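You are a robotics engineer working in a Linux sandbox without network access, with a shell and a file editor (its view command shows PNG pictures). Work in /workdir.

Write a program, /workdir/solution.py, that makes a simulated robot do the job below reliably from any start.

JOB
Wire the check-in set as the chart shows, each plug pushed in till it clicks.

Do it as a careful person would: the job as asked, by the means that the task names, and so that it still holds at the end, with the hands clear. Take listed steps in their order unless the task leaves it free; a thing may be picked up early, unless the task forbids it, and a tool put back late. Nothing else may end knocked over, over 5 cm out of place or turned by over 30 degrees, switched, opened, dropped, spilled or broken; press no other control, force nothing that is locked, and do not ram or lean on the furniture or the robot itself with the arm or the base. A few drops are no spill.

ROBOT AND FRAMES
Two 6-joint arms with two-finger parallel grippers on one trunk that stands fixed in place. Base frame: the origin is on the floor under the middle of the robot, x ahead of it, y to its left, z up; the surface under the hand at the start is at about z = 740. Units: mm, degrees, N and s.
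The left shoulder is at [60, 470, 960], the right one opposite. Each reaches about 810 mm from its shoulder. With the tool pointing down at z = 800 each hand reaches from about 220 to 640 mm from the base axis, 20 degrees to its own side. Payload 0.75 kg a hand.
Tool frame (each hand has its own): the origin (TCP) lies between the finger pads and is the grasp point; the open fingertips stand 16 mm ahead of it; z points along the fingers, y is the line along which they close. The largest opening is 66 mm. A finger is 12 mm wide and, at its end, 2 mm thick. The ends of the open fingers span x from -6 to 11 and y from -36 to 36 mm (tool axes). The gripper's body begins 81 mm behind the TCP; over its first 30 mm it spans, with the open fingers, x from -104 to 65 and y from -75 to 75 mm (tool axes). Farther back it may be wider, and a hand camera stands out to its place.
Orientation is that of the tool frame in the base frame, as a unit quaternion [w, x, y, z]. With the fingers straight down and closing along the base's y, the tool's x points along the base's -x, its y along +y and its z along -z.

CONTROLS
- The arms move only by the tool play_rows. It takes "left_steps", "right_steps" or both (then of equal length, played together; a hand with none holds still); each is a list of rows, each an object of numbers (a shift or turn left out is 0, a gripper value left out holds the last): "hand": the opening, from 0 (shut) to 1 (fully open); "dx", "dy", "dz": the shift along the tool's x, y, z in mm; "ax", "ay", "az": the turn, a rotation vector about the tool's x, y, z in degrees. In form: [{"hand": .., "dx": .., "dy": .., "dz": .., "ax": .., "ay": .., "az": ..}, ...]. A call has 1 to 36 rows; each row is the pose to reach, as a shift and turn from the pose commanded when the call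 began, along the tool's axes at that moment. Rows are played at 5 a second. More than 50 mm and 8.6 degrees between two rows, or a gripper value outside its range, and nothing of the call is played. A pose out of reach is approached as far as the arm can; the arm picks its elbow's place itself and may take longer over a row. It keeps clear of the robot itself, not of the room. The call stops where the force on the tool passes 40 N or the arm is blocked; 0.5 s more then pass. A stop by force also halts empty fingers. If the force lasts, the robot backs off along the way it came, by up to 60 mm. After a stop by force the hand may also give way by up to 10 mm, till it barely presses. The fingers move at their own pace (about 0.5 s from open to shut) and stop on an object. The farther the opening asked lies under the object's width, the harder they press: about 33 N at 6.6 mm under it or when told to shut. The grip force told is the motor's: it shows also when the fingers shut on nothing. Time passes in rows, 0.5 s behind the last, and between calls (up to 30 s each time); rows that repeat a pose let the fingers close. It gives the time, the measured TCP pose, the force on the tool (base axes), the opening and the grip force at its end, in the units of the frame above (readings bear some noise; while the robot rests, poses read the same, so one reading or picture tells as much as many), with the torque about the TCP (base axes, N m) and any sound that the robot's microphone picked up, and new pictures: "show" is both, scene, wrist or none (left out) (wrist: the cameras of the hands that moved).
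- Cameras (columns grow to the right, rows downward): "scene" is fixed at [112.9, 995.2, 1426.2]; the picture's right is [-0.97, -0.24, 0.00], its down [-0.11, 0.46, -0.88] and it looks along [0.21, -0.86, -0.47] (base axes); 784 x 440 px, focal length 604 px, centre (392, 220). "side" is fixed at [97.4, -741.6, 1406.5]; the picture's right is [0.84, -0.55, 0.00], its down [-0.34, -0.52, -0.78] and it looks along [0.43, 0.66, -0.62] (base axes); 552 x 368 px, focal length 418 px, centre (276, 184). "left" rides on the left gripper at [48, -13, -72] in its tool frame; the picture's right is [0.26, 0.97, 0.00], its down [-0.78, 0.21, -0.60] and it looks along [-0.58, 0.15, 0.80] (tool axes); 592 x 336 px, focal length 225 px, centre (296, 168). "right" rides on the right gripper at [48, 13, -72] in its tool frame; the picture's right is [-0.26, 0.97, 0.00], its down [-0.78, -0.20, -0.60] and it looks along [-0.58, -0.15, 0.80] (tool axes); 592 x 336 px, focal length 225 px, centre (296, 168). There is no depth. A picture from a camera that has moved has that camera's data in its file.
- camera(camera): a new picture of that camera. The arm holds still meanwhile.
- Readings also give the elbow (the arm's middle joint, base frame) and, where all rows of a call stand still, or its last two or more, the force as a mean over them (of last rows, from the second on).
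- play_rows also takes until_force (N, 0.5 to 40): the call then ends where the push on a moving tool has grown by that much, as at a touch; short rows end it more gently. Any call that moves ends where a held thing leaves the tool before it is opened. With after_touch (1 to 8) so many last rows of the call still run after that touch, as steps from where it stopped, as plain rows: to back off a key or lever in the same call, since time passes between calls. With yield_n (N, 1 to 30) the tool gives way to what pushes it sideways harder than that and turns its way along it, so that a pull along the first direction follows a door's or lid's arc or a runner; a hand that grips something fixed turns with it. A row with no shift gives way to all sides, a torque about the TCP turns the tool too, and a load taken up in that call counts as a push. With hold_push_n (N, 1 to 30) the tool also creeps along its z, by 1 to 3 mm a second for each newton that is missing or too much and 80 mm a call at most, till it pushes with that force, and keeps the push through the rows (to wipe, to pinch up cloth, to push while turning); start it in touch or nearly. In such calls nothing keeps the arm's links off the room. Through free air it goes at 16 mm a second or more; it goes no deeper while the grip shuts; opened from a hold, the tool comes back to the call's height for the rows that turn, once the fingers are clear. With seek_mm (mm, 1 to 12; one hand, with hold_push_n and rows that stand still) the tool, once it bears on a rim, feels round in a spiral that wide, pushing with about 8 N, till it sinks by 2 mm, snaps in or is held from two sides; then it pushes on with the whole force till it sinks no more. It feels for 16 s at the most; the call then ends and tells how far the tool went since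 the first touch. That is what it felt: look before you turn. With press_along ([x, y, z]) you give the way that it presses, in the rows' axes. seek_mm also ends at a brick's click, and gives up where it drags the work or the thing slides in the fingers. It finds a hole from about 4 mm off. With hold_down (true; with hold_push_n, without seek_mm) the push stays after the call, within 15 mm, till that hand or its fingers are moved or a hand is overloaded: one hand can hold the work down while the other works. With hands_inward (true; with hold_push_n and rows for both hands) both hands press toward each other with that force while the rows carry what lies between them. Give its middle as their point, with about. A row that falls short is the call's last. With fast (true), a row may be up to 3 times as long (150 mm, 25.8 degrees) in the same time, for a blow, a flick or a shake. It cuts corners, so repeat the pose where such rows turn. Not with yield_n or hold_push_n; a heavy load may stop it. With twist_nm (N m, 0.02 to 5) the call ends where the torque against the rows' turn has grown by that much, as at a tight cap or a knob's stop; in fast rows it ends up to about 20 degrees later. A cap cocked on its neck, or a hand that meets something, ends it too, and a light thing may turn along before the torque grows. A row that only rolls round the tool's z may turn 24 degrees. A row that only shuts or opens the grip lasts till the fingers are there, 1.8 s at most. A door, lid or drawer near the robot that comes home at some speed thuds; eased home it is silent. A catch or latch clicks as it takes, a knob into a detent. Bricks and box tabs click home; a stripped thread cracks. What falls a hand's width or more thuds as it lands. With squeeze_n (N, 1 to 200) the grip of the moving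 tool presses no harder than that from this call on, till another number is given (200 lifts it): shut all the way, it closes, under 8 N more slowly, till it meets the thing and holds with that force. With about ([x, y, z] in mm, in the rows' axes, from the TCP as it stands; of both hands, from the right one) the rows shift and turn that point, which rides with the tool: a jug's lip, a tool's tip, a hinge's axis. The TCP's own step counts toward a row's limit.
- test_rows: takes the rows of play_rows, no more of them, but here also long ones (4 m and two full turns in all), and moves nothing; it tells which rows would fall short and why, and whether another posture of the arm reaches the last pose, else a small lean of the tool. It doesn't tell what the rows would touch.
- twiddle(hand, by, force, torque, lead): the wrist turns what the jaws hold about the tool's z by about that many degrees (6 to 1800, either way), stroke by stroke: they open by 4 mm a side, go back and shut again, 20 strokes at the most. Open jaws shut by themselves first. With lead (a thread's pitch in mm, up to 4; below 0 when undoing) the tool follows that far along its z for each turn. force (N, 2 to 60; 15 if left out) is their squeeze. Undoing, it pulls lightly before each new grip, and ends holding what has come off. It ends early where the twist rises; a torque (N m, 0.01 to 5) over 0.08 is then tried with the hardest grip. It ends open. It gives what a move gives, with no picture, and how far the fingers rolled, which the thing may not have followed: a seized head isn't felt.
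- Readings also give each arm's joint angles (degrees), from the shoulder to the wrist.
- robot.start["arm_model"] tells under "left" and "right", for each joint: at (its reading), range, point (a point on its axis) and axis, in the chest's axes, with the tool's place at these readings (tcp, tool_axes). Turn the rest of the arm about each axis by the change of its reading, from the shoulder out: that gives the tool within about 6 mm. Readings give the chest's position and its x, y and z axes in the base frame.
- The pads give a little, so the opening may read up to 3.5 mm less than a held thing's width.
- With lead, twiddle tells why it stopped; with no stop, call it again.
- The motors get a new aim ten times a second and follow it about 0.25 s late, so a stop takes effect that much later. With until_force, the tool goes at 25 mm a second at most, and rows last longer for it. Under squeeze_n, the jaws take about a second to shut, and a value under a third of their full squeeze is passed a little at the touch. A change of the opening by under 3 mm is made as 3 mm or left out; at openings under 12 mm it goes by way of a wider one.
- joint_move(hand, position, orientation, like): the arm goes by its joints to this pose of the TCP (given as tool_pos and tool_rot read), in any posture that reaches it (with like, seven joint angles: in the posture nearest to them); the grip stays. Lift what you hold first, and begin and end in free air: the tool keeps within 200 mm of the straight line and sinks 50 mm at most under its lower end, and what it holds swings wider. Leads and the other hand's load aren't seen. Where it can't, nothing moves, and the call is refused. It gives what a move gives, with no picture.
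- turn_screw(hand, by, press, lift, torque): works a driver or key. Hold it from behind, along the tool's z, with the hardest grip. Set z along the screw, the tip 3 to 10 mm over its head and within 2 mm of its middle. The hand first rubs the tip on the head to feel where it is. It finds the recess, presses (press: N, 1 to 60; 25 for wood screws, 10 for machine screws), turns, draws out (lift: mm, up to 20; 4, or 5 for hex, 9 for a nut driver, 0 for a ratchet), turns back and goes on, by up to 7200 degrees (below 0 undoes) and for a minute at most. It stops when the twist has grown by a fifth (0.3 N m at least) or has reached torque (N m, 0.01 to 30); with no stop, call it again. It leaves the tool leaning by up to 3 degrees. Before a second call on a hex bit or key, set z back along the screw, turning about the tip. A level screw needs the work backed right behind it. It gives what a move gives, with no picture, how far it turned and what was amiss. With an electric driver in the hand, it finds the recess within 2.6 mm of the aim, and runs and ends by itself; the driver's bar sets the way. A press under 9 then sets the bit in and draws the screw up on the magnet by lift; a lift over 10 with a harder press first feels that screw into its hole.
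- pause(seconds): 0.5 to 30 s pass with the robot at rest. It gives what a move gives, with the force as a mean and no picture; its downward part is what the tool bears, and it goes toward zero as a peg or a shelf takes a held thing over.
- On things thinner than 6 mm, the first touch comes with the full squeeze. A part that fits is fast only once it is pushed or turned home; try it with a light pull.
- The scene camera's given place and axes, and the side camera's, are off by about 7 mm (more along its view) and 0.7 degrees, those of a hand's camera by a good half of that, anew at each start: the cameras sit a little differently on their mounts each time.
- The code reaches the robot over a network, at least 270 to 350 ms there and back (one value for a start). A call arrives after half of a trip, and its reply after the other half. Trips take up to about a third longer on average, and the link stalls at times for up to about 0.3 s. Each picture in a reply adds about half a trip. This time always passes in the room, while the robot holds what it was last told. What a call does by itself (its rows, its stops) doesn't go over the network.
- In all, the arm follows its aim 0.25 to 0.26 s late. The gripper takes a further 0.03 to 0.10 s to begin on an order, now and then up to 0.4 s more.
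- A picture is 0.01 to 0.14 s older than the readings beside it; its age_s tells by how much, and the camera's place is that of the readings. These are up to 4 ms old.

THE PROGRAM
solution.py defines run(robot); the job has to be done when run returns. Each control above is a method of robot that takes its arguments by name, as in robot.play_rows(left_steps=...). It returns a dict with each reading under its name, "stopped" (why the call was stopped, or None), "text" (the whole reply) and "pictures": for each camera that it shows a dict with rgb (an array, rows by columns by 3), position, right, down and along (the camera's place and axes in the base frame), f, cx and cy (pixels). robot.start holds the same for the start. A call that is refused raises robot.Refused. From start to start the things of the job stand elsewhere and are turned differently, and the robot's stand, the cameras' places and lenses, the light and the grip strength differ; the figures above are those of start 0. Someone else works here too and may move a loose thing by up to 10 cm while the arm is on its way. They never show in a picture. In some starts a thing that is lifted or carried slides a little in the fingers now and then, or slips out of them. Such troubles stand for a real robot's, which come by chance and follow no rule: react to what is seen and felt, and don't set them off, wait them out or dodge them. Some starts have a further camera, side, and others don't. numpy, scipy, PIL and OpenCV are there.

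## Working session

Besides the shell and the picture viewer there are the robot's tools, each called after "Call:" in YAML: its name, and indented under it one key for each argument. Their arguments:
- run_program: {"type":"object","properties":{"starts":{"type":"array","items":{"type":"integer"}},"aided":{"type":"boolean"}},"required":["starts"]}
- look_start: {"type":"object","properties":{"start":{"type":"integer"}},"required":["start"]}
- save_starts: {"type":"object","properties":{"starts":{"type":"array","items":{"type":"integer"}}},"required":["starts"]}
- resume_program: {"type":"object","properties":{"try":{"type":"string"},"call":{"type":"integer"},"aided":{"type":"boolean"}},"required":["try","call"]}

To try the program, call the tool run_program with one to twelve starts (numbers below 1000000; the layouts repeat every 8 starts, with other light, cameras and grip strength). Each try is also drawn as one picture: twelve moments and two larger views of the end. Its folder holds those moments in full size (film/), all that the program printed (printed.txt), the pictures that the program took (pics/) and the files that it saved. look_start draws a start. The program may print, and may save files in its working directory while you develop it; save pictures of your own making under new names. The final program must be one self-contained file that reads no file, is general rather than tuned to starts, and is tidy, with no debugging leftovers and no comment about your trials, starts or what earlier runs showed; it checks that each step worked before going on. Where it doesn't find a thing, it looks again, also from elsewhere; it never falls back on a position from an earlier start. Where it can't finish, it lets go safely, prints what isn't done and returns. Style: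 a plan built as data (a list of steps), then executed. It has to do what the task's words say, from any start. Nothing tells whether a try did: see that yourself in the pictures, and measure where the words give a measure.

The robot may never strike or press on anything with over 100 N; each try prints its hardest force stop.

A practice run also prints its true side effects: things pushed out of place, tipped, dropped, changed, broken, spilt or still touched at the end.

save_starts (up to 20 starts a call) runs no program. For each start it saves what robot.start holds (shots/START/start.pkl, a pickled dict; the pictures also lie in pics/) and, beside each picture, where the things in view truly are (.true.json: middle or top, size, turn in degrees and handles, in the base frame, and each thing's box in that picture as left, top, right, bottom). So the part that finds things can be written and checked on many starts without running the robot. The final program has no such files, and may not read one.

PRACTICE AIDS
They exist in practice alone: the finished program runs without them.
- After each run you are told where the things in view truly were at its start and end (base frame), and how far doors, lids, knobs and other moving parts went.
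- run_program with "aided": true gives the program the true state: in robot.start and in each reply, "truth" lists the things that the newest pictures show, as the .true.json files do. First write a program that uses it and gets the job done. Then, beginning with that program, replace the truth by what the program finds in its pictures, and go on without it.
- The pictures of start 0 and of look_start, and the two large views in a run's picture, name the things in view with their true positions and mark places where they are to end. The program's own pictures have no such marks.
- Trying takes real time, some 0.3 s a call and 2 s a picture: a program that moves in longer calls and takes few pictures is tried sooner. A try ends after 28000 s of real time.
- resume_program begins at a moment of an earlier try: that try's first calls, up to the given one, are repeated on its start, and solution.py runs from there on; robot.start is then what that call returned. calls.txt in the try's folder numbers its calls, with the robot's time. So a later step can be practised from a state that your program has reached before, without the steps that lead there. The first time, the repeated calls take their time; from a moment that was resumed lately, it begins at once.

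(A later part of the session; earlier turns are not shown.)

```bash
cd /workdir && ls && wc -l src/* && cat build.sh && cat src/g_plan.py
```

```text
__pycache__
an1.py
ba.py
build.sh
dev.py
ed.py
fitfing.py
fitfont.py
fitplug.py
kin.py
lg.sh
lib0.py
lib1.py
loc.pkl
loc2.pkl
mont.py
ortho.py
pics
plot.py
runs
see.py
shots
solution.py
src
start0
t1.py
t10.py
t11.py
t2.py
t3.py
t4.py
t5.py
t6.py
t7.py
t8.py
t9.py
v
views1.pkl
views3.pkl
x_dev.py
x_lib.py
  200 src/a_geom.py
  234 src/b_set.py
   47 src/c_fing.py
  210 src/d_plug.py
  210 src/e_arm.py
  365 src/f_hand.py
  231 src/g_plan.py
 1497 total
cd /workdir
if [ "$1" = final ]; then cat src/*.py | grep -v '# DEV$' > solution.py; else cat src/*.py x_dev.py $1 > solution.py; fi
python3 -m py_compile solution.py
# ---------------------------------------------------------------------------
# The job
# ---------------------------------------------------------------------------

def best_order(plugs, partner):
    """The order of sockets in which the plugs still to be taken lie least under the leads already moved.

    plugs gives the pose of the plug meant for each socket; partner gives the socket at a lead's other end.
    """
    def end(socket, done):
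        if socket in done:
            return plugged(socket)
        pull = plugged(partner(socket))[:3, 3] - plugs[socket][:3, 3]
        drag = max(0, 1 - LEAD_SPAN / np.linalg.norm(pull)) if partner(socket) in done else 0
        return pose(drag * pull) @ plugs[socket]

    @functools.cache
    def cable(socket, both):
        return cable_path(plugged(socket), end(partner(socket), {socket, partner(socket)} if both else {socket}))

    def cost(socket, done):
        place = end(socket, done)
        total = distance(place, plugs[socket]) / 80
        for other in done:
            gaps = np.linalg.norm(cable(other, partner(other) in done)[:36] - place[:2, 3], axis=1)
            total += max(0, 1 - gaps.min() / 45) + 6 * max(0, 1 - gaps[2] / 55)
        return total

    @functools.cache
    def finish(done):
        ways = [(cost(socket, done) + finish(done | {socket})[0], [socket, *finish(done | {socket})[1]])
                for socket in plugs if socket not in done]
        return min(ways, default=(0, []))

    log('order', *finish(frozenset()))  # DEV
    return finish(frozenset())[1]


class Job:
    """Carries out a plan: a list of steps, each a method with its arguments. A step may give further steps."""

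    TILTS = (18, 22, 27, 32, 37)

    def __init__(self, robot):
        self.robot = robot
        self.bench = Bench()
        self.hands = [Hand(robot, side, self.bench) for side in ("left", "right")]
        self.wanted = {}  # socket: colour

    def use(self, hand):
        for other in self.hands:
            if other is not hand:
                other.park()
        return hand

    # Finding plugs

    def look_at(self, point, height=150, yaw=0):
        options = [(*hand.viewpoint(point, height, yaw), hand) for hand in self.hands]
        cost, T, hand = min(options, key=lambda option: option[0] + distance(option[1], option[2].tool) / 1000)
        return self.bench.note(self.use(hand).look_from(T)) if cost < np.inf else []

    def loose(self, colour):
        return [plug for plug in self.bench.loose if plug.colour == colour]

    def partner(self, socket):
        return next(other for other, colour in self.wanted.items() if colour == self.wanted[socket] and other != socket)

    def side_of(self, socket):
        """1 if a socket is the left one of its lead's two, else -1."""
        return np.sign(socket_pose(socket)[1, 3] - socket_pose(self.partner(socket))[1, 3])

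    def plug_for(self, socket):
        """Of a lead's loose plugs, the one that gets to a socket without crossing the other."""
        return max(self.loose(self.wanted[socket]), default=None,
                   key=lambda plug: self.side_of(socket) * apply(plug.pose, [-40, 0, 0])[1])

    def find_plug(self, socket):
        """The loose plug that is meant for a socket, as just seen from above."""
        colour = self.wanted[socket]
        count = 1 if self.partner(socket) in self.bench.seated else 2
        places = list(block([-70, -190], range(-420, 421, 120), [LYING]))
        for _ in range(len(places)):
            plug = self.plug_for(socket)
            if len(self.loose(colour)) == count or plug and len(places) < 12:
                for aside in (0, 45, -45):
                    seen = self.look_at(plug.pose[:3, 3] + [0, aside, 0], 110)
                    if self.plug_for(socket) in seen:
                        return self.plug_for(socket)
                    if self.plug_for(socket) is not plug:
                        break
                else:
                    self.bench.loose.remove(plug)
            else:
                cable = np.r_[TOP[self.bench.cables[colour]], [socket_pose(socket)[:3, 3]]]
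                places.sort(key=lambda place: np.exp(-np.linalg.norm(cable - place, axis=1) / 80).sum())
                self.look_at(places.pop(), 190)
        raise Trouble(f"no loose {colour} plug is in sight")

    # Choosing hand, grip and resting place

    @staticmethod
    def pick_cost(hand, place, tilt):
        return max(hand.strain(raised(hand_pose(place, tilt), height)) for height in (2, 70))

    @staticmethod
    def insert_cost(hand, socket, tilt):
        return max(hand.strain(hand_pose(plugged(socket, depth), tilt)) for depth in (-26, SEAT_DEPTH)) + abs(tilt - 24) / 50

    def direct_grips(self, socket):
        grips = [(self.insert_cost(hand, socket, tilt), hand, tilt) for hand in self.hands for tilt in self.TILTS]
        return [grip for grip in grips if grip[0] < np.inf]

    def best_grip(self, place, grips):
        return min(((cost + self.pick_cost(hand, place, tilt), hand, tilt) for cost, hand, tilt in grips),
                   key=lambda grip: grip[0], default=(np.inf, None, None))

    def resting_place(self, hand, tilt, socket, plug):
        """A free place where this hand can lay a plug, best one from which it can go straight into its socket."""
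        colour, partner = self.wanted[socket], self.partner(socket)
        ends = [plugged(partner)] if partner in self.bench.seated else [
            other.pose for other in self.loose(colour) if other is not plug]
        taken = np.any([cable for name, cable in self.bench.cables.items() if name != colour], axis=0)
        for other in self.bench.loose:
            taken |= (np.linalg.norm(TOP - other.pose[:3, 3], axis=2) < 30) & (other is not plug)
        room = 2 * cv2.distanceTransform((~taken).astype(np.uint8), cv2.DIST_L2, 5)
        side, options = self.side_of(socket), []
        for point in block(range(-190, -50, 15), range(-400, 401, 20), [LYING]):
            for yaw in side * np.array([-10, 10, 30, 50]):
                place = pose(point, yaw)
                along = apply(place, block([-20, 0, 20], [0], [0]))
                cost = max(0, 1 - sample(room, (along - TOP[0, 0])[:, 1::-1] / 2).min() / 28) ** 2 * 3
                cost += (distance(place, plug.pose) + distance(place, plugged(socket, -80))) / 600
                for end in ends:
                    apart = side * (point[1] - end[1, 3])
                    cost += abs(side * yaw - min(apart / 4, 50)) / 50 + max(0, 70 - apart) / 20
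                    cost += max(0, distance(place, end) - LEAD_SPAN) / 10
                options.append((cost, place))
        grips, best = self.direct_grips(socket), (np.inf, None)
        for cost, place in sorted(options, key=lambda option: option[0]):
            if cost > best[0] - min((grip[0] for grip in grips), default=0):
                break
            cost += self.pick_cost(hand, place, tilt)
            if cost < best[0]:
                cost += np.mean([min(self.best_grip(sprung, grips)[0], 6) for sprung in (
                    place, place @ pose([-15, 0, 0], 25 * side))])
                best = min(best, (cost, place), key=lambda option: option[0])
        if best[1] is None:
            raise Trouble("there is no place to lay the plug")
        log(' rest', best[0], best[1][:3, 3], angles(best[1])[0])  # DEV
        return best[1]

    def move_plug(self, socket):
        """Put a plug into its socket, or else lay it where that can be done."""
        plug = self.find_plug(socket)
        cost, hand, tilt = self.best_grip(level(plug.pose), self.direct_grips(socket))
        log(socket, plug, 'direct', cost, hand and hand.arm.side, tilt)  # DEV
        if cost < np.inf:
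            self.use(hand).pick(plug, tilt, plugged(socket)[:3, 3])
            hand.insert(socket)
            return
        cost, hand, tilt = self.best_grip(level(plug.pose), [
            (abs(tilt - 25) / 50, hand, tilt) for hand in self.hands for tilt in range(-25, 36, 10)])
        if cost == np.inf:
            raise Trouble("the plug lies out of reach")
        place = self.resting_place(hand, tilt, socket, plug)
        self.use(hand).pick(plug, tilt, place[:3, 3])
        hand.put_down(place)

    def free_hands(self):
        """Lay down what a hand still holds, and lift both hands off the table."""
        for hand in self.hands:
            with contextlib.suppress(Trouble):
                if hand.held and hand.arm.opening > 2 and hand.tool[2, 3] > LYING + 20:
                    back = pose([min(0, -60 - hand.tool[0, 3]), 0, 0]) @ hand.tool
                    hand.slide(back, 8)
                    hand.slide(raised(back, LYING + 4 - apply(back, PAD)[2]), 8, push=np.zeros(3))
            with contextlib.suppress(Trouble):
                if hand.held or hand.tool[2, 3] < 20:
                    hand.let_go()

    # Steps

    def go_home(self, hand):
        hand.arm.follow(swing(hand.arm.q, hand.arm.home))

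    def read_the_chart(self):
        for (x, y, z, tilt), hand in itertools.product(
                ((-140, 0, 145, 20), (-170, 20, 170, 20), (-170, -20, 170, 25), (-200, 0, 190, 25)), self.hands[::-1]):
            T = pose([x, y, z], -10 * hand.arm.sign, 180 - tilt)
            rows = hand.strain(T) < 1 and read_chart(self.use(hand).look_from(T))
            if rows:
                log(rows)  # DEV
                self.wanted = {socket: colour for device, colour, port in rows for socket in (device, port)}
                return
        raise Trouble("the chart can't be read")

    def survey(self):
        for y in range(-350, 351, 140):
            self.look_at([-110, y, LYING], 200)
        log(*self.bench.loose)  # DEV

    def plan_connections(self):
        plugs = {socket: self.plug_for(socket) or self.find_plug(socket) for socket in self.wanted}
        return [(self.connect, socket)
                for socket in best_order({socket: plug.pose for socket, plug in plugs.items()}, self.partner)]

    def connect(self, socket):
        for _ in range(7):
            try:
                self.move_plug(socket)
            except (Trouble, self.robot.Refused) as trouble:
                log('TROUBLE', trouble)  # DEV
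                self.free_hands()
            if socket in self.bench.seated:
                return

    def run(self):
        left, right = self.hands
        plan = [(self.go_home, right), (self.go_home, left),
                (left.measure_mount,), (left.find_set,), (self.go_home, left),
                (right.measure_mount,), (right.find_set,),
                (self.read_the_chart,), (self.survey,), (self.plan_connections,), (left.park,), (right.park,)]
        while plan:
            step, *arguments = plan.pop(0)
            plan[:0] = step(*arguments) or []
        print('missing', [s for s in self.wanted if s not in self.bench.seated])


def run(robot):
    Job(robot).run()
```

```bash
cd /workdir && cat src/f_hand.py
```

```text
# ---------------------------------------------------------------------------
# What is known of the table, and what a hand can do there (all in the set frame)
# ---------------------------------------------------------------------------

class Trouble(Exception):
    """A step did not work out; it may be tried again."""


class Bench:
    """The set, the plugs seen lying loose, the plugs that have clicked in, and where cables lie."""

    def __init__(self):
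        self.calibration = Calibration()
        self.fronts = draw_fronts()
        self.loose = []
        self.seated = {}
        self.cables = {colour: np.zeros(TOP.shape[:2], bool) for colour in COLOURS}
        self.recent = []  # views with their colour masks, since anything was last touched

    def seated_solids(self):
        return [apply(plugged(socket), solid) for socket in self.seated for solid in PLUG]

    def note(self, view):
        """Bring the loose plugs and the cables up to date; gives the plugs that the view shows."""
        fixed = [*CASES, BOARD, block([100, 360], [-240, 240], [TABLE, 20]), *self.seated_solids()]
        view = View(view.picture, view.free & ~view.picture.cover(view.T, fixed, 1), view.T)
        shown = view.at(view.free, TOP) > 0.99
        around = block([-30, 0, 30], [-16, 16], [0])
        masks, fresh = colour_masks(view), []
        self.recent = self.recent[-2:] + [(view, masks)]
        for colour, mask in masks.items():
            self.cables[colour][shown] = view.at(mask, TOP)[shown] > 0.5
            known = [plug for plug in self.loose if plug.colour == colour]
            count = 2 - list(self.seated.values()).count(colour)
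            found = find_plugs(view, masks, colour, [plug.pose[:3, 3] for plug in known])[:count] if count else []
            for plug in found:
                settle_range(plug, view, known)
            kept = [old for old in known if all(distance(old.pose, new.pose) > 14 for new in found)
                    and (view.at(view.free, apply(old.pose, around)).min() < 0.99
                         or view.at(mask, apply(old.pose, around / 3)).mean() > 0.6)]
            self.loose = [plug for plug in self.loose if plug.colour != colour] + (found + kept)[:count]
            fresh += found
        mark(plugs=fresh)  # DEV
        return fresh

    def obstacles(self, plug):
        """Points around a plug, in its level frame, where all recent views allow for a cable or another plug."""
        points = block(np.arange(-75, 76, 2.5), np.arange(-65, 66, 2.5), np.linspace(-4.5, 40.5, 16))
        points = points.reshape(-1, 16, 3)
        places = apply(level(plug.pose), points)
        own = [*PLUG, np.r_[ring(-23, 4), ring(-60, 12)]]
        taken = np.zeros(points.shape[:2], bool)
        for colour in COLOURS:
            seen, denied = np.zeros(taken.shape), np.zeros_like(taken)
            for view, masks in self.recent:
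                free = view.free & ~(view.picture.cover(view.T @ plug.pose, own, 4) & masks[plug.colour])
                coloured = widen(masks[colour] & free, 2)
                seen += view.at(coloured, places) > 0.5
                denied |= view.at(free & ~coloured, places) > 0.5
            taken |= (seen >= min(2, len(self.recent))) & ~denied
        return points[taken]


def hand_pose(place, tilt):
    """The tool pose whose pads close across the x axis of a place, the fingers leaning forward by tilt."""
    return place @ pose(pitch=180 - tilt) @ pose(-PAD)


def raised(T, mm):
    return pose([0, 0, mm]) @ T


class Hand:
    """An arm with its camera and what it holds."""

    HULL = np.r_[block(np.linspace(-104, 65, 7), np.linspace(-75, 75, 7), [-78]),  # gripper body
                 block([35, 75], [-35, 0, 35], [-62, -100]),  # camera
                 block([-10, 10], [-10, 10], [-200]),  # wrist
                 block([-22, 22], [-38, 38], [-42]), block([-11, 15], [-27, 27], [-13])]  # fingers
    TRUNK_FRONT = 172
    CARRY_HEIGHT = 30
    GRIPPED = (12.0, 15.6)  # the opening with a plug, and nothing else, between the pads

    def __init__(self, robot, side, bench):
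        self.arm, self.bench, self.calibration = Arm(robot, side), bench, bench.calibration
        self.mount = None  # the tool's pose in the camera's frame
        self.held = None  # a plug with its pose in the tool frame
        self.located_at = self.arm.q

    # Moving

    @property
    def tool(self):
        return self.calibration.tool(self.arm, self.arm.q)

    def is_clear(self, T):
        """Whether the hand keeps off the table, the trunk, the chart, the boxes and the seated plugs."""
        points = apply(T, self.HULL)
        x, y, z = apply(inv(T), np.concatenate([np.zeros((0, 3)), *self.bench.seated_solids()])).T
        up = 16 - z
        return (points[:, 2].min() > TABLE + 8
                and apply(self.calibration.set_pose, points)[:, 0].min() > self.TRUNK_FRONT
                and apply(inv(CHART), points)[:, 0].max() < -20
                and not any(np.all((points > case[0]) & (points < case[-1]), axis=1).any() for case in CASES)
                and not np.any((up > 0) & (x > -3 - 0.37 * up) & (x < 12 + 0.2 * up) & (abs(y) < 18 + 0.4 * up)))

    def strain(self, T):
        return self.arm.chain.strain(self.calibration.joints(self.arm, T)) if self.is_clear(T) else np.inf

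    def line(self, start, end, step):
        return [self.calibration.joints(self.arm, T) for T in glide(start, end, step)]

    def is_smooth(self, path):
        return np.abs(np.diff([self.arm.q, *path], axis=0)).max() < 25 * DEG

    def slide(self, target, step, **options):
        """Move straight to a pose, by step mm a row; tells whether nothing stopped the move."""
        path = self.line(self.tool, target, step)
        if not self.is_smooth(path) or min(q[2] for q in path) < 3 * DEG:
            raise Trouble("the arm can't go that way")
        return self.arm.follow(path, **options)

    def travel(self, target, **options):
        """Move to a pose by a way that is clear of the set and the trunk, as low as that allows."""
        start = self.tool
        for height, straight in itertools.product((TABLE, 70, 120, 190), (True, False)):
            up, over = (raised(T, max(height - T[2, 3], 0)) for T in (start, target))
            rise, fall = self.line(start, up, 20), self.line(over, target, 20)
            across = self.line(up, over, 18 if self.held else 30)
            path = rise + (across if straight else swing(rise[-1], across[-1])) + fall
            if self.is_smooth(path) and all(self.arm.chain.strain(q) < np.inf and self.is_clear(
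                    self.calibration.tool(self.arm, q)) for q in path[len(rise) + 1:]):
                if not self.arm.follow(path, **options):
                    raise Trouble("the arm was stopped on its way")
                return
        raise Trouble("there is no clear way")

    def park(self):
        if np.abs(self.arm.q - self.arm.home).max() > 6 * DEG:
            self.travel(self.calibration.tool(self.arm, self.arm.home))

    # Seeing

    def picture(self):
        return Picture(self.arm.reply["pictures"][self.arm.side])

    def measure_mount(self):
        """Find the camera's place on the hand from the fingers' outline."""
        fits = []
        for x, y, z in ((330, 420, 1010), (330, 250, 900), (300, 330, 860)):
            q = self.arm.chain.inverse(pose([x, self.arm.sign * y, z], pitch=180))
            self.arm.follow(swing(self.arm.q, q))
            shots = []
            for opening in (20, FULL_OPENING):
                self.arm.grip(opening, show="wrist")
                shots.append((self.picture(), self.arm.opening))
            fits.append(fit_fingers(shots, inv(self.picture().in_base) @ tool_pose(self.arm.reply, self.arm.side)))
            self.mount, share = max(fits, key=lambda fit: fit[1])
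            log('mount', inv(self.mount)[:3, 3], share)  # DEV
            if share > 0.85:
                break

    def find_set(self):
        """Look for the row of boxes from one place after another, and tie this arm's readings to it."""
        fronts = self.bench.fronts
        for x, y, z in ((360, 40, 940), (360, 150, 930), (330, -40, 960), (420, 90, 950), (320, 90, 1000)):
            q = self.arm.chain.inverse(pose([x, self.arm.sign * y, z], pitch=152))
            self.arm.follow(swing(self.arm.q, q), show="wrist")
            picture = self.picture()
            free = ~picture.cover(self.mount, fingers(self.arm.opening), 4)
            planes = [inv(picture.in_base) @ pose(yaw=yaw) @ pose([ahead, 0, 740 - TABLE])
                      for yaw in range(-28, 29, 4) for ahead in range(440, 660, 15)]
            score, T = search(picture, free, fronts, planes, 30, (250, 30))
            T, _, tiles = align(picture, free, fronts, T, spread(20, 5), (12, 8, 3))
            log('set', score, tiles)  # DEV
            if tiles >= 30:
                for _ in range(3):
                    surprise = to_twist(self.tool @ inv(self.mount) @ T)
                    self.calibration.learn(self.arm, surprise, self.calibration.doubt(self.arm))
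                self.view()
                return
        raise Trouble("the check-in set is not in sight")

    def view(self):
        """The last picture, placed in the set frame by the boxes' fronts where it shows them."""
        arm, calibration, picture = self.arm, self.calibration, self.picture()
        solids = fingers(arm.opening) + ([apply(self.held.pose, part) for part in PLUG] if self.held else [])
        free = ~picture.cover(self.mount, solids, 3)
        calibration.forget(arm, arm.q - self.located_at)
        self.located_at = arm.q
        expected = self.mount @ inv(self.tool)
        bare = free & ~picture.cover(expected, self.bench.seated_solids(), 4)
        T, uncertainty, tiles = align(picture, bare, self.bench.fronts, expected, calibration.doubt(arm), (8, 3, 2))
        if tiles >= 8:
            calibration.learn(arm, to_twist(inv(expected) @ T), uncertainty)
        mark(h=arm.side, tool=self.tool, mount=self.mount, tiles=tiles, inno=to_twist(inv(self.mount) @ expected @ inv(T) @ self.mount), S=calibration.set_pose, seated=dict(self.bench.seated))  # DEV
        return View(picture, free, self.mount @ inv(self.tool))

    def viewpoint(self, point, height, yaw=0):
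        """The cost and the pose of the best way to look down on a point."""
        options = []
        for turn, tilt in itertools.product((0, 30, -30, 60, -60), (0, 15, 30, -15)):
            T = pose(point, yaw + turn, 180 - tilt) @ pose([0.45 * height - 15, 0, -height])
            options.append((self.strain(T) + abs(turn) / 100 + abs(tilt) / 40, T))
        return min(options, key=lambda option: option[0])

    def look_from(self, T):
        self.travel(T, opening=FULL_OPENING, show="wrist")
        return self.view()

    def sight(self, plug, mm):
        """The plug as the last picture shows it, if it is near where it was."""
        for seen in sorted(self.bench.note(self.view()), key=lambda seen: distance(seen.pose, plug.pose)):
            if (seen.colour == plug.colour and distance(seen.pose, plug.pose) < mm
                    and abs(angles(inv(plug.pose) @ seen.pose)[0]) < 25):
                log(' sight', seen, seen.score)  # DEV
                return seen
        if plug not in self.bench.loose:
            raise Trouble("the plug is not where it was")
        log(' sight hidden')  # DEV
        return plug

    def check_grip(self, mm=1.5):
        """Find in the last picture how the plug sits between the fingers."""
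        if not self.GRIPPED[0] < self.arm.opening < self.GRIPPED[1]:
            raise Trouble("the fingers don't hold the plug alone")
        picture = self.picture()
        free = ~picture.cover(self.mount, fingers(self.arm.opening), 2)
        x, _, z = self.held.pose[:3, 3]
        last = self.mount @ pose([x, 0, z], pitch=180 + angles(pose(pitch=180) @ self.held.pose)[1])
        fits = []
        for dip, ahead, up in itertools.product((0, -15, 15, -30), (0, 6, -6), (0, -4)):
            doubt = spread([3, 0.3, 3], [0.7, 8, 0.7]) if fits else spread([mm, 0.3, mm], [0.7, 3 * mm, 0.7])
            fits.append(fit_plug(picture, free, self.held.colour, last @ pose([ahead, 0, up], pitch=dip),
                                 doubt, (8, 5, 3, 2)))
            if fits[0][2] > 0.8:
                break
        T, _, share = max(fits, key=lambda fit: fit[2] + 0.1 * (fit is fits[0]))
        H = inv(self.mount) @ T; mark(held=H); log(' held', H[:3, 3], angles(pose(pitch=180) @ H), share, len(fits), self.arm.opening)  # DEV
        if share < 0.55:
            raise Trouble("the plug sits badly in the fingers")
        self.held.pose = inv(self.mount) @ T

    # Handling plugs

    def way_in(self, place, tilt, obstacles, goal):
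        """A shift from a plug's place to where hand and plug can pass up and down without catching a cable."""
        above = obstacles[obstacles[:, 2] > 6, :2]
        toward = apply(inv(place), goal)[:2]
        options = []
        for shift in block(range(-40, 41, 5), range(-35, 36, 5), [0]):
            room = np.linalg.norm(np.maximum(abs(above - shift[:2] - [2, 0]) - [23, 9], 0), axis=1).min(initial=9)
            length = np.linalg.norm(shift)
            options.append((max(0, 1 - room / 6) * 1.5 + (length - 0.4 * shift[:2] @ toward / np.hypot(*toward)) / 50, shift))
        for cost, shift in sorted(options, key=lambda option: option[0]):
            there = place @ pose(shift)
            if not shift.any() or (apply(there, TIP)[0] < -8 and all(
                    self.strain(raised(hand_pose(there, tilt), height)) < np.inf for height in (5, 30, 60))):
                log(' way', cost, shift, len(above))  # DEV
                return shift

    @staticmethod
    def finger_room(obstacles):
        """The place along a plug, the gap beside it and the height at which the fingers meet least."""
        x, y, z = obstacles[obstacles[:, 2] < 6].T
        options = []
        for ahead, gap, height in itertools.product((-2, -5, -8, 1), (7, 5, 3), (1.5, 5)):
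            met = np.sum((abs(x - ahead) < 8) & (abs(y) < 11 + gap) & (z > height - 6.5))
            options.append((0.03 * met + 0.03 * abs(ahead + 2) + 1 / gap + 0.1 * height, ahead, gap, height))
        log(' room', min(options))  # DEV
        return min(options)[1:]

    def pick(self, plug, tilt, goal):
        """Take a plug off the table. Shut fingers go in first where a cable hangs near it, to push that aside."""
        self.travel(raised(hand_pose(level(plug.pose), tilt), 75) @ pose([15, 0, 0]), opening=FULL_OPENING, show="wrist")
        plug = self.sight(plug, 15)
        obstacles = self.bench.obstacles(plug)
        mark(obst=apply(level(plug.pose), obstacles))  # DEV
        shift = self.way_in(level(plug.pose), tilt, obstacles, goal)
        ahead, gap, height = self.finger_room(obstacles)
        crowded = shift.any() or np.all(abs(obstacles - [-8, 0, 26]) < [24, 22, 20], axis=1).any()

        def over(up, aside=(0, 0, 0)):
            return hand_pose(level(plug.pose) @ pose(np.add(aside, [ahead, 0, up])), tilt)

        if crowded:
            self.slide(over(60, shift), 12, opening=2)
            self.slide(over(15, shift), 8)
            self.slide(over(15), 5)
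        self.slide(over(16), 10, opening=15 + 2 * gap, show="wrist")
        plug = self.sight(plug, 10)
        if abs(apply(inv(over(16)) @ self.tool, PAD)[1]) > gap / 3:
            self.slide(over(16), 3)
        self.bench.recent = []
        if not self.slide(over(height), 3, push=np.zeros(3)):
            raise Trouble("the fingers can't get down to the plug")
        self.held = Plug(plug.colour, inv(self.tool) @ plug.pose)
        log(' land', self.held.pose[:3, 3], (inv(over(height)) @ plug.pose)[:3, 3])  # DEV
        self.bench.loose.remove(plug)
        self.arm.grip(0, show="wrist")
        self.check_grip(2)
        if shift.any():
            self.slide(over(height + 5, shift), 6)
        self.slide(over(self.CARRY_HEIGHT - LYING, shift), 10)

    def let_go(self):
        """Open the fingers a little and lift them clear."""
        self.arm.grip(max(26, self.arm.opening))
        self.held = None
        if self.tool[2, 3] < 45:
            self.slide(raised(self.tool, 50 - self.tool[2, 3]), 10)

    def put_down(self, place):
        target = place @ inv(self.held.pose)
        self.travel(raised(target, self.CARRY_HEIGHT - target[2, 3]))
        self.slide(raised(target, 10), 10)
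        self.slide(raised(target, 0.5), 3, push=np.zeros(3))
        self.bench.loose.insert(0, Plug(self.held.colour, place))
        self.let_go()

    def tip_in(self, socket):
        """The depth of the held plug's tip in a socket and how far it is off to the left and up."""
        return apply(inv(socket_pose(socket)) @ self.tool @ self.held.pose, TIP)

    def aim(self, socket, depth, offset=(0, 0)):
        return pose([0, *offset]) @ plugged(socket, depth) @ inv(self.held.pose)

    def line_up(self, socket, offset):
        """Bring the tip to just before a socket. The last stretch runs straight ahead, so friction stays the same."""
        for attempt in range(4):
            for depth, step in ((-22, 8), (-11, 3)):
                self.slide(self.aim(socket, depth, offset), step, show="wrist")
                self.view()
                self.check_grip(1)
            self.slide(self.aim(socket, -4, offset), 2)
            log('  lined', self.tip_in(socket))  # DEV
            if np.abs(self.tip_in(socket)[1:] - offset).max() < 0.8 + 0.2 * attempt:
                return

    def press_home(self, socket, offset):
        """Push a plug in, harder and harder as long as its nose enters; tells whether it clicked."""
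        clicked = False
        for force, entered in ((2, 1.5), (9, 3.8), (16, 4), (23, 4), (30, 4)):
            went = self.slide(self.aim(socket, SEAT_DEPTH, offset), 1.5, push=force * self.calibration.set_pose[:3, 0])
            log('  push', force, self.tip_in(socket), self.arm.reply[self.arm.side + "_wrist_force"], self.arm.reply.get("heard"))  # DEV
            depth, *offset = self.tip_in(socket)
            clicked = "heard" in self.arm.reply and depth > SEAT_DEPTH - 3
            if clicked or not went or depth < entered:
                break
        self.arm.heading[:] = 0
        self.arm.follow([self.arm.q], push=np.zeros(3))
        return clicked

    def insert(self, socket):
        self.travel(self.aim(socket, -26, (0, self.CARRY_HEIGHT - 6)))
        for offset in ((0, 0.2), (0, 1.2), (1.4, 0.8), (-1.4, 0.8), (0, -1.2), (0, 2.4)):
            self.line_up(socket, offset)
            if self.press_home(socket, offset):
                self.bench.seated[socket] = self.held.colour
                self.let_go()
                return
        self.slide(self.aim(socket, -26), 5)
        raise Trouble("the plug won't go into the socket")
```

```bash
cd /workdir && cat src/e_arm.py src/x_dev.py; cat lg.sh; cat ed.py
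```

```text
# ---------------------------------------------------------------------------
# The arms
# ---------------------------------------------------------------------------

class Chain:
    """An arm as six turns: swing, shoulder, elbow, forearm roll, wrist bend and hand roll (radians)."""

    AXES = (2, 1, 1, 0, 1, 0)
    TOOL = pose(pitch=90)

    def __init__(self, model, chest):
        shoulder, elbow, wrist = np.array(model["point"])[[1, 3, 5]]
        self.shoulder = shoulder + chest
        self.links = np.linalg.norm([elbow - shoulder, wrist - elbow, model["tcp"] - wrist], axis=1)
        tool = pose(model["tcp"] + chest)
        tool[:3, :3] = np.transpose(model["tool_axes"])
        joints = [0, 1, 3, 4, 5, 6]
        zero = (self.inverse(tool) - np.array(model["at"])[joints] * DEG) * [0, 1, 1, 0, 0, 0]
        self.low, self.high = np.array(model["range"])[joints].T * DEG + zero + [[3 * DEG], [-3 * DEG]]
        self.low[[2, 4]] = 12 * DEG, 10 * DEG  # short of a straight elbow or wrist

    def frames(self, q):
        """The frame after each turn, and last the tool's."""
        T = np.eye(4)
        T[:3, 3] = self.shoulder
        frames = []
        for axis, angle, length in zip(self.AXES, q, (0, *self.links[:2], 0, 0, self.links[2])):
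            frames.append(T @ from_twist(np.eye(6)[3 + axis] * angle))
            T = frames[-1].copy()
            T[:3, 3] += length * T[:3, 0]
        return frames + [T @ self.TOOL]

    def forward(self, q):
        return self.frames(q)[-1]

    def jacobian(self, q, point=(0, 0, 0)):
        """The shift of a point of the tool, and the tool's turn, for each joint's turn (base axes)."""
        *frames, tool = self.frames(q)
        axes = np.array([T[:3, axis] for T, axis in zip(frames, self.AXES)])
        return np.c_[np.cross(axes, apply(tool, point) - np.array(frames)[:, :3, 3]), axes].T

    def inverse(self, T):
        """The joints for a tool pose; for a pose out of reach the elbow comes out straight."""
        upper, lower, hand = self.links
        x, y, z = T[:3, 3] - hand * T[:3, 2] - self.shoulder
        elbow = np.arccos(np.clip((x * x + y * y + z * z - upper ** 2 - lower ** 2) / (2 * upper * lower), -1, 1))
        shoulder = -np.arctan2(z, np.hypot(x, y)) - np.arctan2(lower * np.sin(elbow), upper + lower * np.cos(elbow))
        swing = np.arctan2(y, x)
        R = (inv(pose(yaw=swing / DEG, pitch=(shoulder + elbow) / DEG)) @ T @ inv(self.TOOL))[:3, :3]
        return np.array([swing, shoulder, elbow, np.arctan2(R[1, 0], -R[2, 0]),
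                         np.arccos(np.clip(R[0, 0], -1, 1)), np.arctan2(R[0, 1], R[0, 2])])

    def strain(self, q):
        """Zero well inside the joints' ranges, growing toward their ends and infinite beyond."""
        room = np.minimum(q - self.low, self.high - q) / (np.array([20, 8, 30, 30, 20, 30]) * DEG)
        return np.sum(np.maximum(1 - room, 0) ** 2) if room.min() > 0 else np.inf

    def leverage(self, q):
        """How strongly the arm's weight acts on each joint."""
        return self.jacobian(q, (0, 0, -100))[2] / 500


class Calibration:
    """A Kalman filter for where the set stands and how far the arms truly are from their readings.

    An arm's unknowns are, for each joint, its offset, gain, sag and a drift that changes with posture;
    then the shift of the shoulder, the error of each link and the twist of the hand.
    """

    DEVIATIONS = np.r_[np.ravel([[1.2, 1.2, 1.2, 2.5, 2.5, 2.5], [0.4] * 6, [0.01, 0.7, 0.7, 2, 2, 0.01],
                                 [0.1, 0.1, 0.1, 0.25, 0.25, 0.25]]) * DEG,
                       [2] * 3, [1.5] * 3, [1] * 3, [0.4 * DEG] * 3]
    DRIFT = np.arange(18, 24)

    def __init__(self):
        count = len(self.DEVIATIONS)
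        self.set_pose = pose([530, 0, 740 - TABLE])
        self.slots = {"left": 6 + np.arange(count), "right": 6 + count + np.arange(count)}
        self.state = np.zeros(6 + 2 * count)
        self.covariance = np.diag(np.r_[80, 150, 12, 0.1 * DEG, 0.1 * DEG, 20 * DEG, np.tile(self.DEVIATIONS, 2)] ** 2)

    def terms(self, arm, q):
        return np.array([np.ones(6), q - arm.home, arm.chain.leverage(q), np.ones(6)])

    def tool(self, arm, q):
        """The tool's true pose in the set frame when the joints read q."""
        errors = self.state[self.slots[arm.side]]
        *frames, T = arm.chain.frames(q + (errors[:24].reshape(4, 6) * self.terms(arm, q)).sum(axis=0))
        T[:3, 3] += errors[24:27] + errors[27:30] @ np.array(frames)[[1, 2, 5], :3, 0]
        return inv(self.set_pose) @ T @ from_twist(errors[30:])

    def joints(self, arm, target):
        """The readings at which the tool truly has a pose given in the set frame."""
        q = arm.chain.inverse(self.set_pose @ target)
        for _ in range(4):
            q = arm.chain.inverse(self.set_pose @ target @ inv(self.set_pose @ self.tool(arm, q))
                                  @ arm.chain.forward(q))
        return q

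    def sensitivity(self, arm):
        """How the set's pose, as the arm's camera sees it, changes with the unknowns."""
        tool = self.tool(arm, arm.q)
        to_set = np.kron(np.eye(2), self.set_pose[:3, :3].T)
        joints = to_set @ arm.chain.jacobian(arm.q, inv(tool)[:3, 3])
        shifts = to_set[:, :3] @ np.c_[np.eye(3), np.array(arm.chain.frames(arm.q))[[1, 2, 5], :3, 0].T]
        hand = np.kron(np.eye(2), tool[:3, :3])
        hand[:3, 3:] = np.cross(tool[:3, 3], tool[:3, :3].T).T
        H = np.eye(6, len(self.state))
        H[:, self.slots[arm.side]] = -np.hstack([*(joints * term for term in self.terms(arm, arm.q)), shifts, hand])
        return H

    def doubt(self, arm):
        H = self.sensitivity(arm)
        return H @ self.covariance @ H.T + spread(0.1, 0.05)

    def learn(self, arm, surprise, uncertainty):
        """Take in a fit that began from the predicted pose and doubt, and moved it by the twist surprise."""
        doubt = self.doubt(arm)
        gain = self.covariance @ self.sensitivity(arm).T @ np.linalg.inv(doubt)
        change = gain @ surprise
        self.state += change
        self.set_pose = self.set_pose @ from_twist(change[:6])
        self.covariance += gain @ (uncertainty - doubt) @ gain.T

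    def forget(self, arm, travel):
        """Let the drift fade after the joints have turned by travel."""
        slots = self.slots[arm.side][self.DRIFT]
        keep = np.ones(len(self.state))
        keep[slots] = np.exp(-np.linalg.norm(travel) / (40 * DEG))
        self.state *= keep
        self.covariance *= np.outer(keep, keep)
        self.covariance[slots, slots] += (1 - keep[slots] ** 2) * self.DEVIATIONS[self.DRIFT] ** 2


def glide(start, end, step):
    """Poses on the straight way from start to end, at most step mm and 5 degrees apart."""
    twist = to_twist(inv(start) @ end)
    count = int(max(np.linalg.norm(twist[:3]) / step, np.linalg.norm(twist[3:]) / (5 * DEG))) + 1
    return [start @ from_twist(twist * (i + 1) / count) for i in range(count)]


def swing(start, end):
    """Joint angles evenly from start to end, each a row apart."""
    return list(np.linspace(start, end, int(np.abs(end - start) @ [2, 2, 1.5, 1, 1, 1] / (7.5 * DEG)) + 2)[1:])


class Arm:
    """Moves one arm so that its readings reach given joint angles, in spite of sag and friction."""

    FRICTION = np.array([0.22, 0.74, 0.57, 0.2, 0.22, 0.33]) * DEG
    SAG = np.array([0, 1.2, 1.1, 2.5, 2.0, 0]) * DEG
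    STIFFNESS = np.array([120, 320, 260, 42, 100, 50]) * 1e3  # N mm per radian
    ROW_KEYS = ("dx", "dy", "dz", "ax", "ay", "az")

    def __init__(self, robot, side):
        self.robot, self.side = robot, side
        self.sign = 1 if side == "left" else -1
        self.chain = Chain(robot.start["arm_model"][side], np.array(robot.start["chest position"]))
        self.home = self.chain.inverse(pose([330, self.sign * 420, 1010], pitch=180))
        self.read(robot.start)
        self.heading = np.zeros(6)
        self.command = self.q + self.lag(self.q)

    def read(self, reply):
        self.reply = reply
        self.q = self.chain.inverse(tool_pose(reply, self.side))
        self.opening = reply[self.side + "_opening"]

    def lag(self, q):
        return self.FRICTION * self.heading + self.SAG * self.chain.leverage(q)

    def play(self, commands, opening=None, show="none"):
        """Play commanded joint angles as rows; tells whether all of them were played."""
        for first in range(0, len(commands), 36):
            part = commands[first:first + 36]
            origin = inv(self.chain.forward(self.command))
            twists = [to_twist(origin @ self.chain.forward(q)) / np.repeat([1, DEG], 3) for q in part]
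            rows = [dict(zip(self.ROW_KEYS, twist.tolist())) for twist in twists]
            if opening is not None:
                rows[0]["hand"] = opening / FULL_OPENING
            self.read(self.robot.play_rows(**{self.side + "_steps": rows}, show=show))
            self.command = part[-1]
            if self.reply["stopped"] or np.abs(self.command - self.q).max() > 8 * DEG:
                log('STOP', self.reply["stopped"], (self.command - self.q) / DEG)  # DEV
                self.command = self.q + self.lag(self.q)
                return False
        return True

    def grip(self, opening, show="none"):
        self.play([self.command] * 3, opening, show)

    def follow(self, path, push=None, **options):
        """Lead the readings along a path of joint angles.

        A move that touches something names its push at the end, a force in base axes. A free move
        shows what the arm was last told, which no reading gives.
        """
        commands = [self.command]
        for index, (before, q) in enumerate(zip([self.q, *path], path)):
            self.heading = np.clip(self.heading + (q - before) / (0.1 * DEG), -1, 1)
            commands.append(q + self.lag(q))
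            if push is not None:
                commands[-1] += push @ self.chain.jacobian(q, PAD)[:3] / self.STIFFNESS * (index + 1) / len(path)
        commands = swing(*commands[:2]) + commands[2:] + commands[-1:]
        played = self.play(commands, **options)
        if played and push is None:
            self.command = (self.command + self.q + self.lag(self.q)) / 2
        return played


# usage: lg.sh run from to [pattern to drop]
awk -v a=${2:-0} -v b=${3:-9999} '$1>=a && $1<=b || $1!~/^[0-9]/' /workdir/runs/$1/log.txt | grep -v "${4:- held\| sight\| land\| room\| way 0.00}" | sed 's/(the readings.*)//; s/the force on the tool passed its limit//; s/  */ /g; s/np.float64//g' | cut -c1-170
def edit(f,*pairs):
    f='/workdir/src/'+f; s=open(f).read()
    for p in pairs:
        if len(p)==2:
            assert s.count(p[0])==1,(s.count(p[0]),p[0]); s=s.replace(*p)
        else:
            assert s.count(p[0])==1,(s.count(p[0]),p[0]); i=s.index(p[0]); j=s.index(p[1],i+1) if p[1] else len(s); s=s[:i]+p[2]+s[j:]
    open(f,'w').write(s)cat: src/x_dev.py: No such file or directory
```

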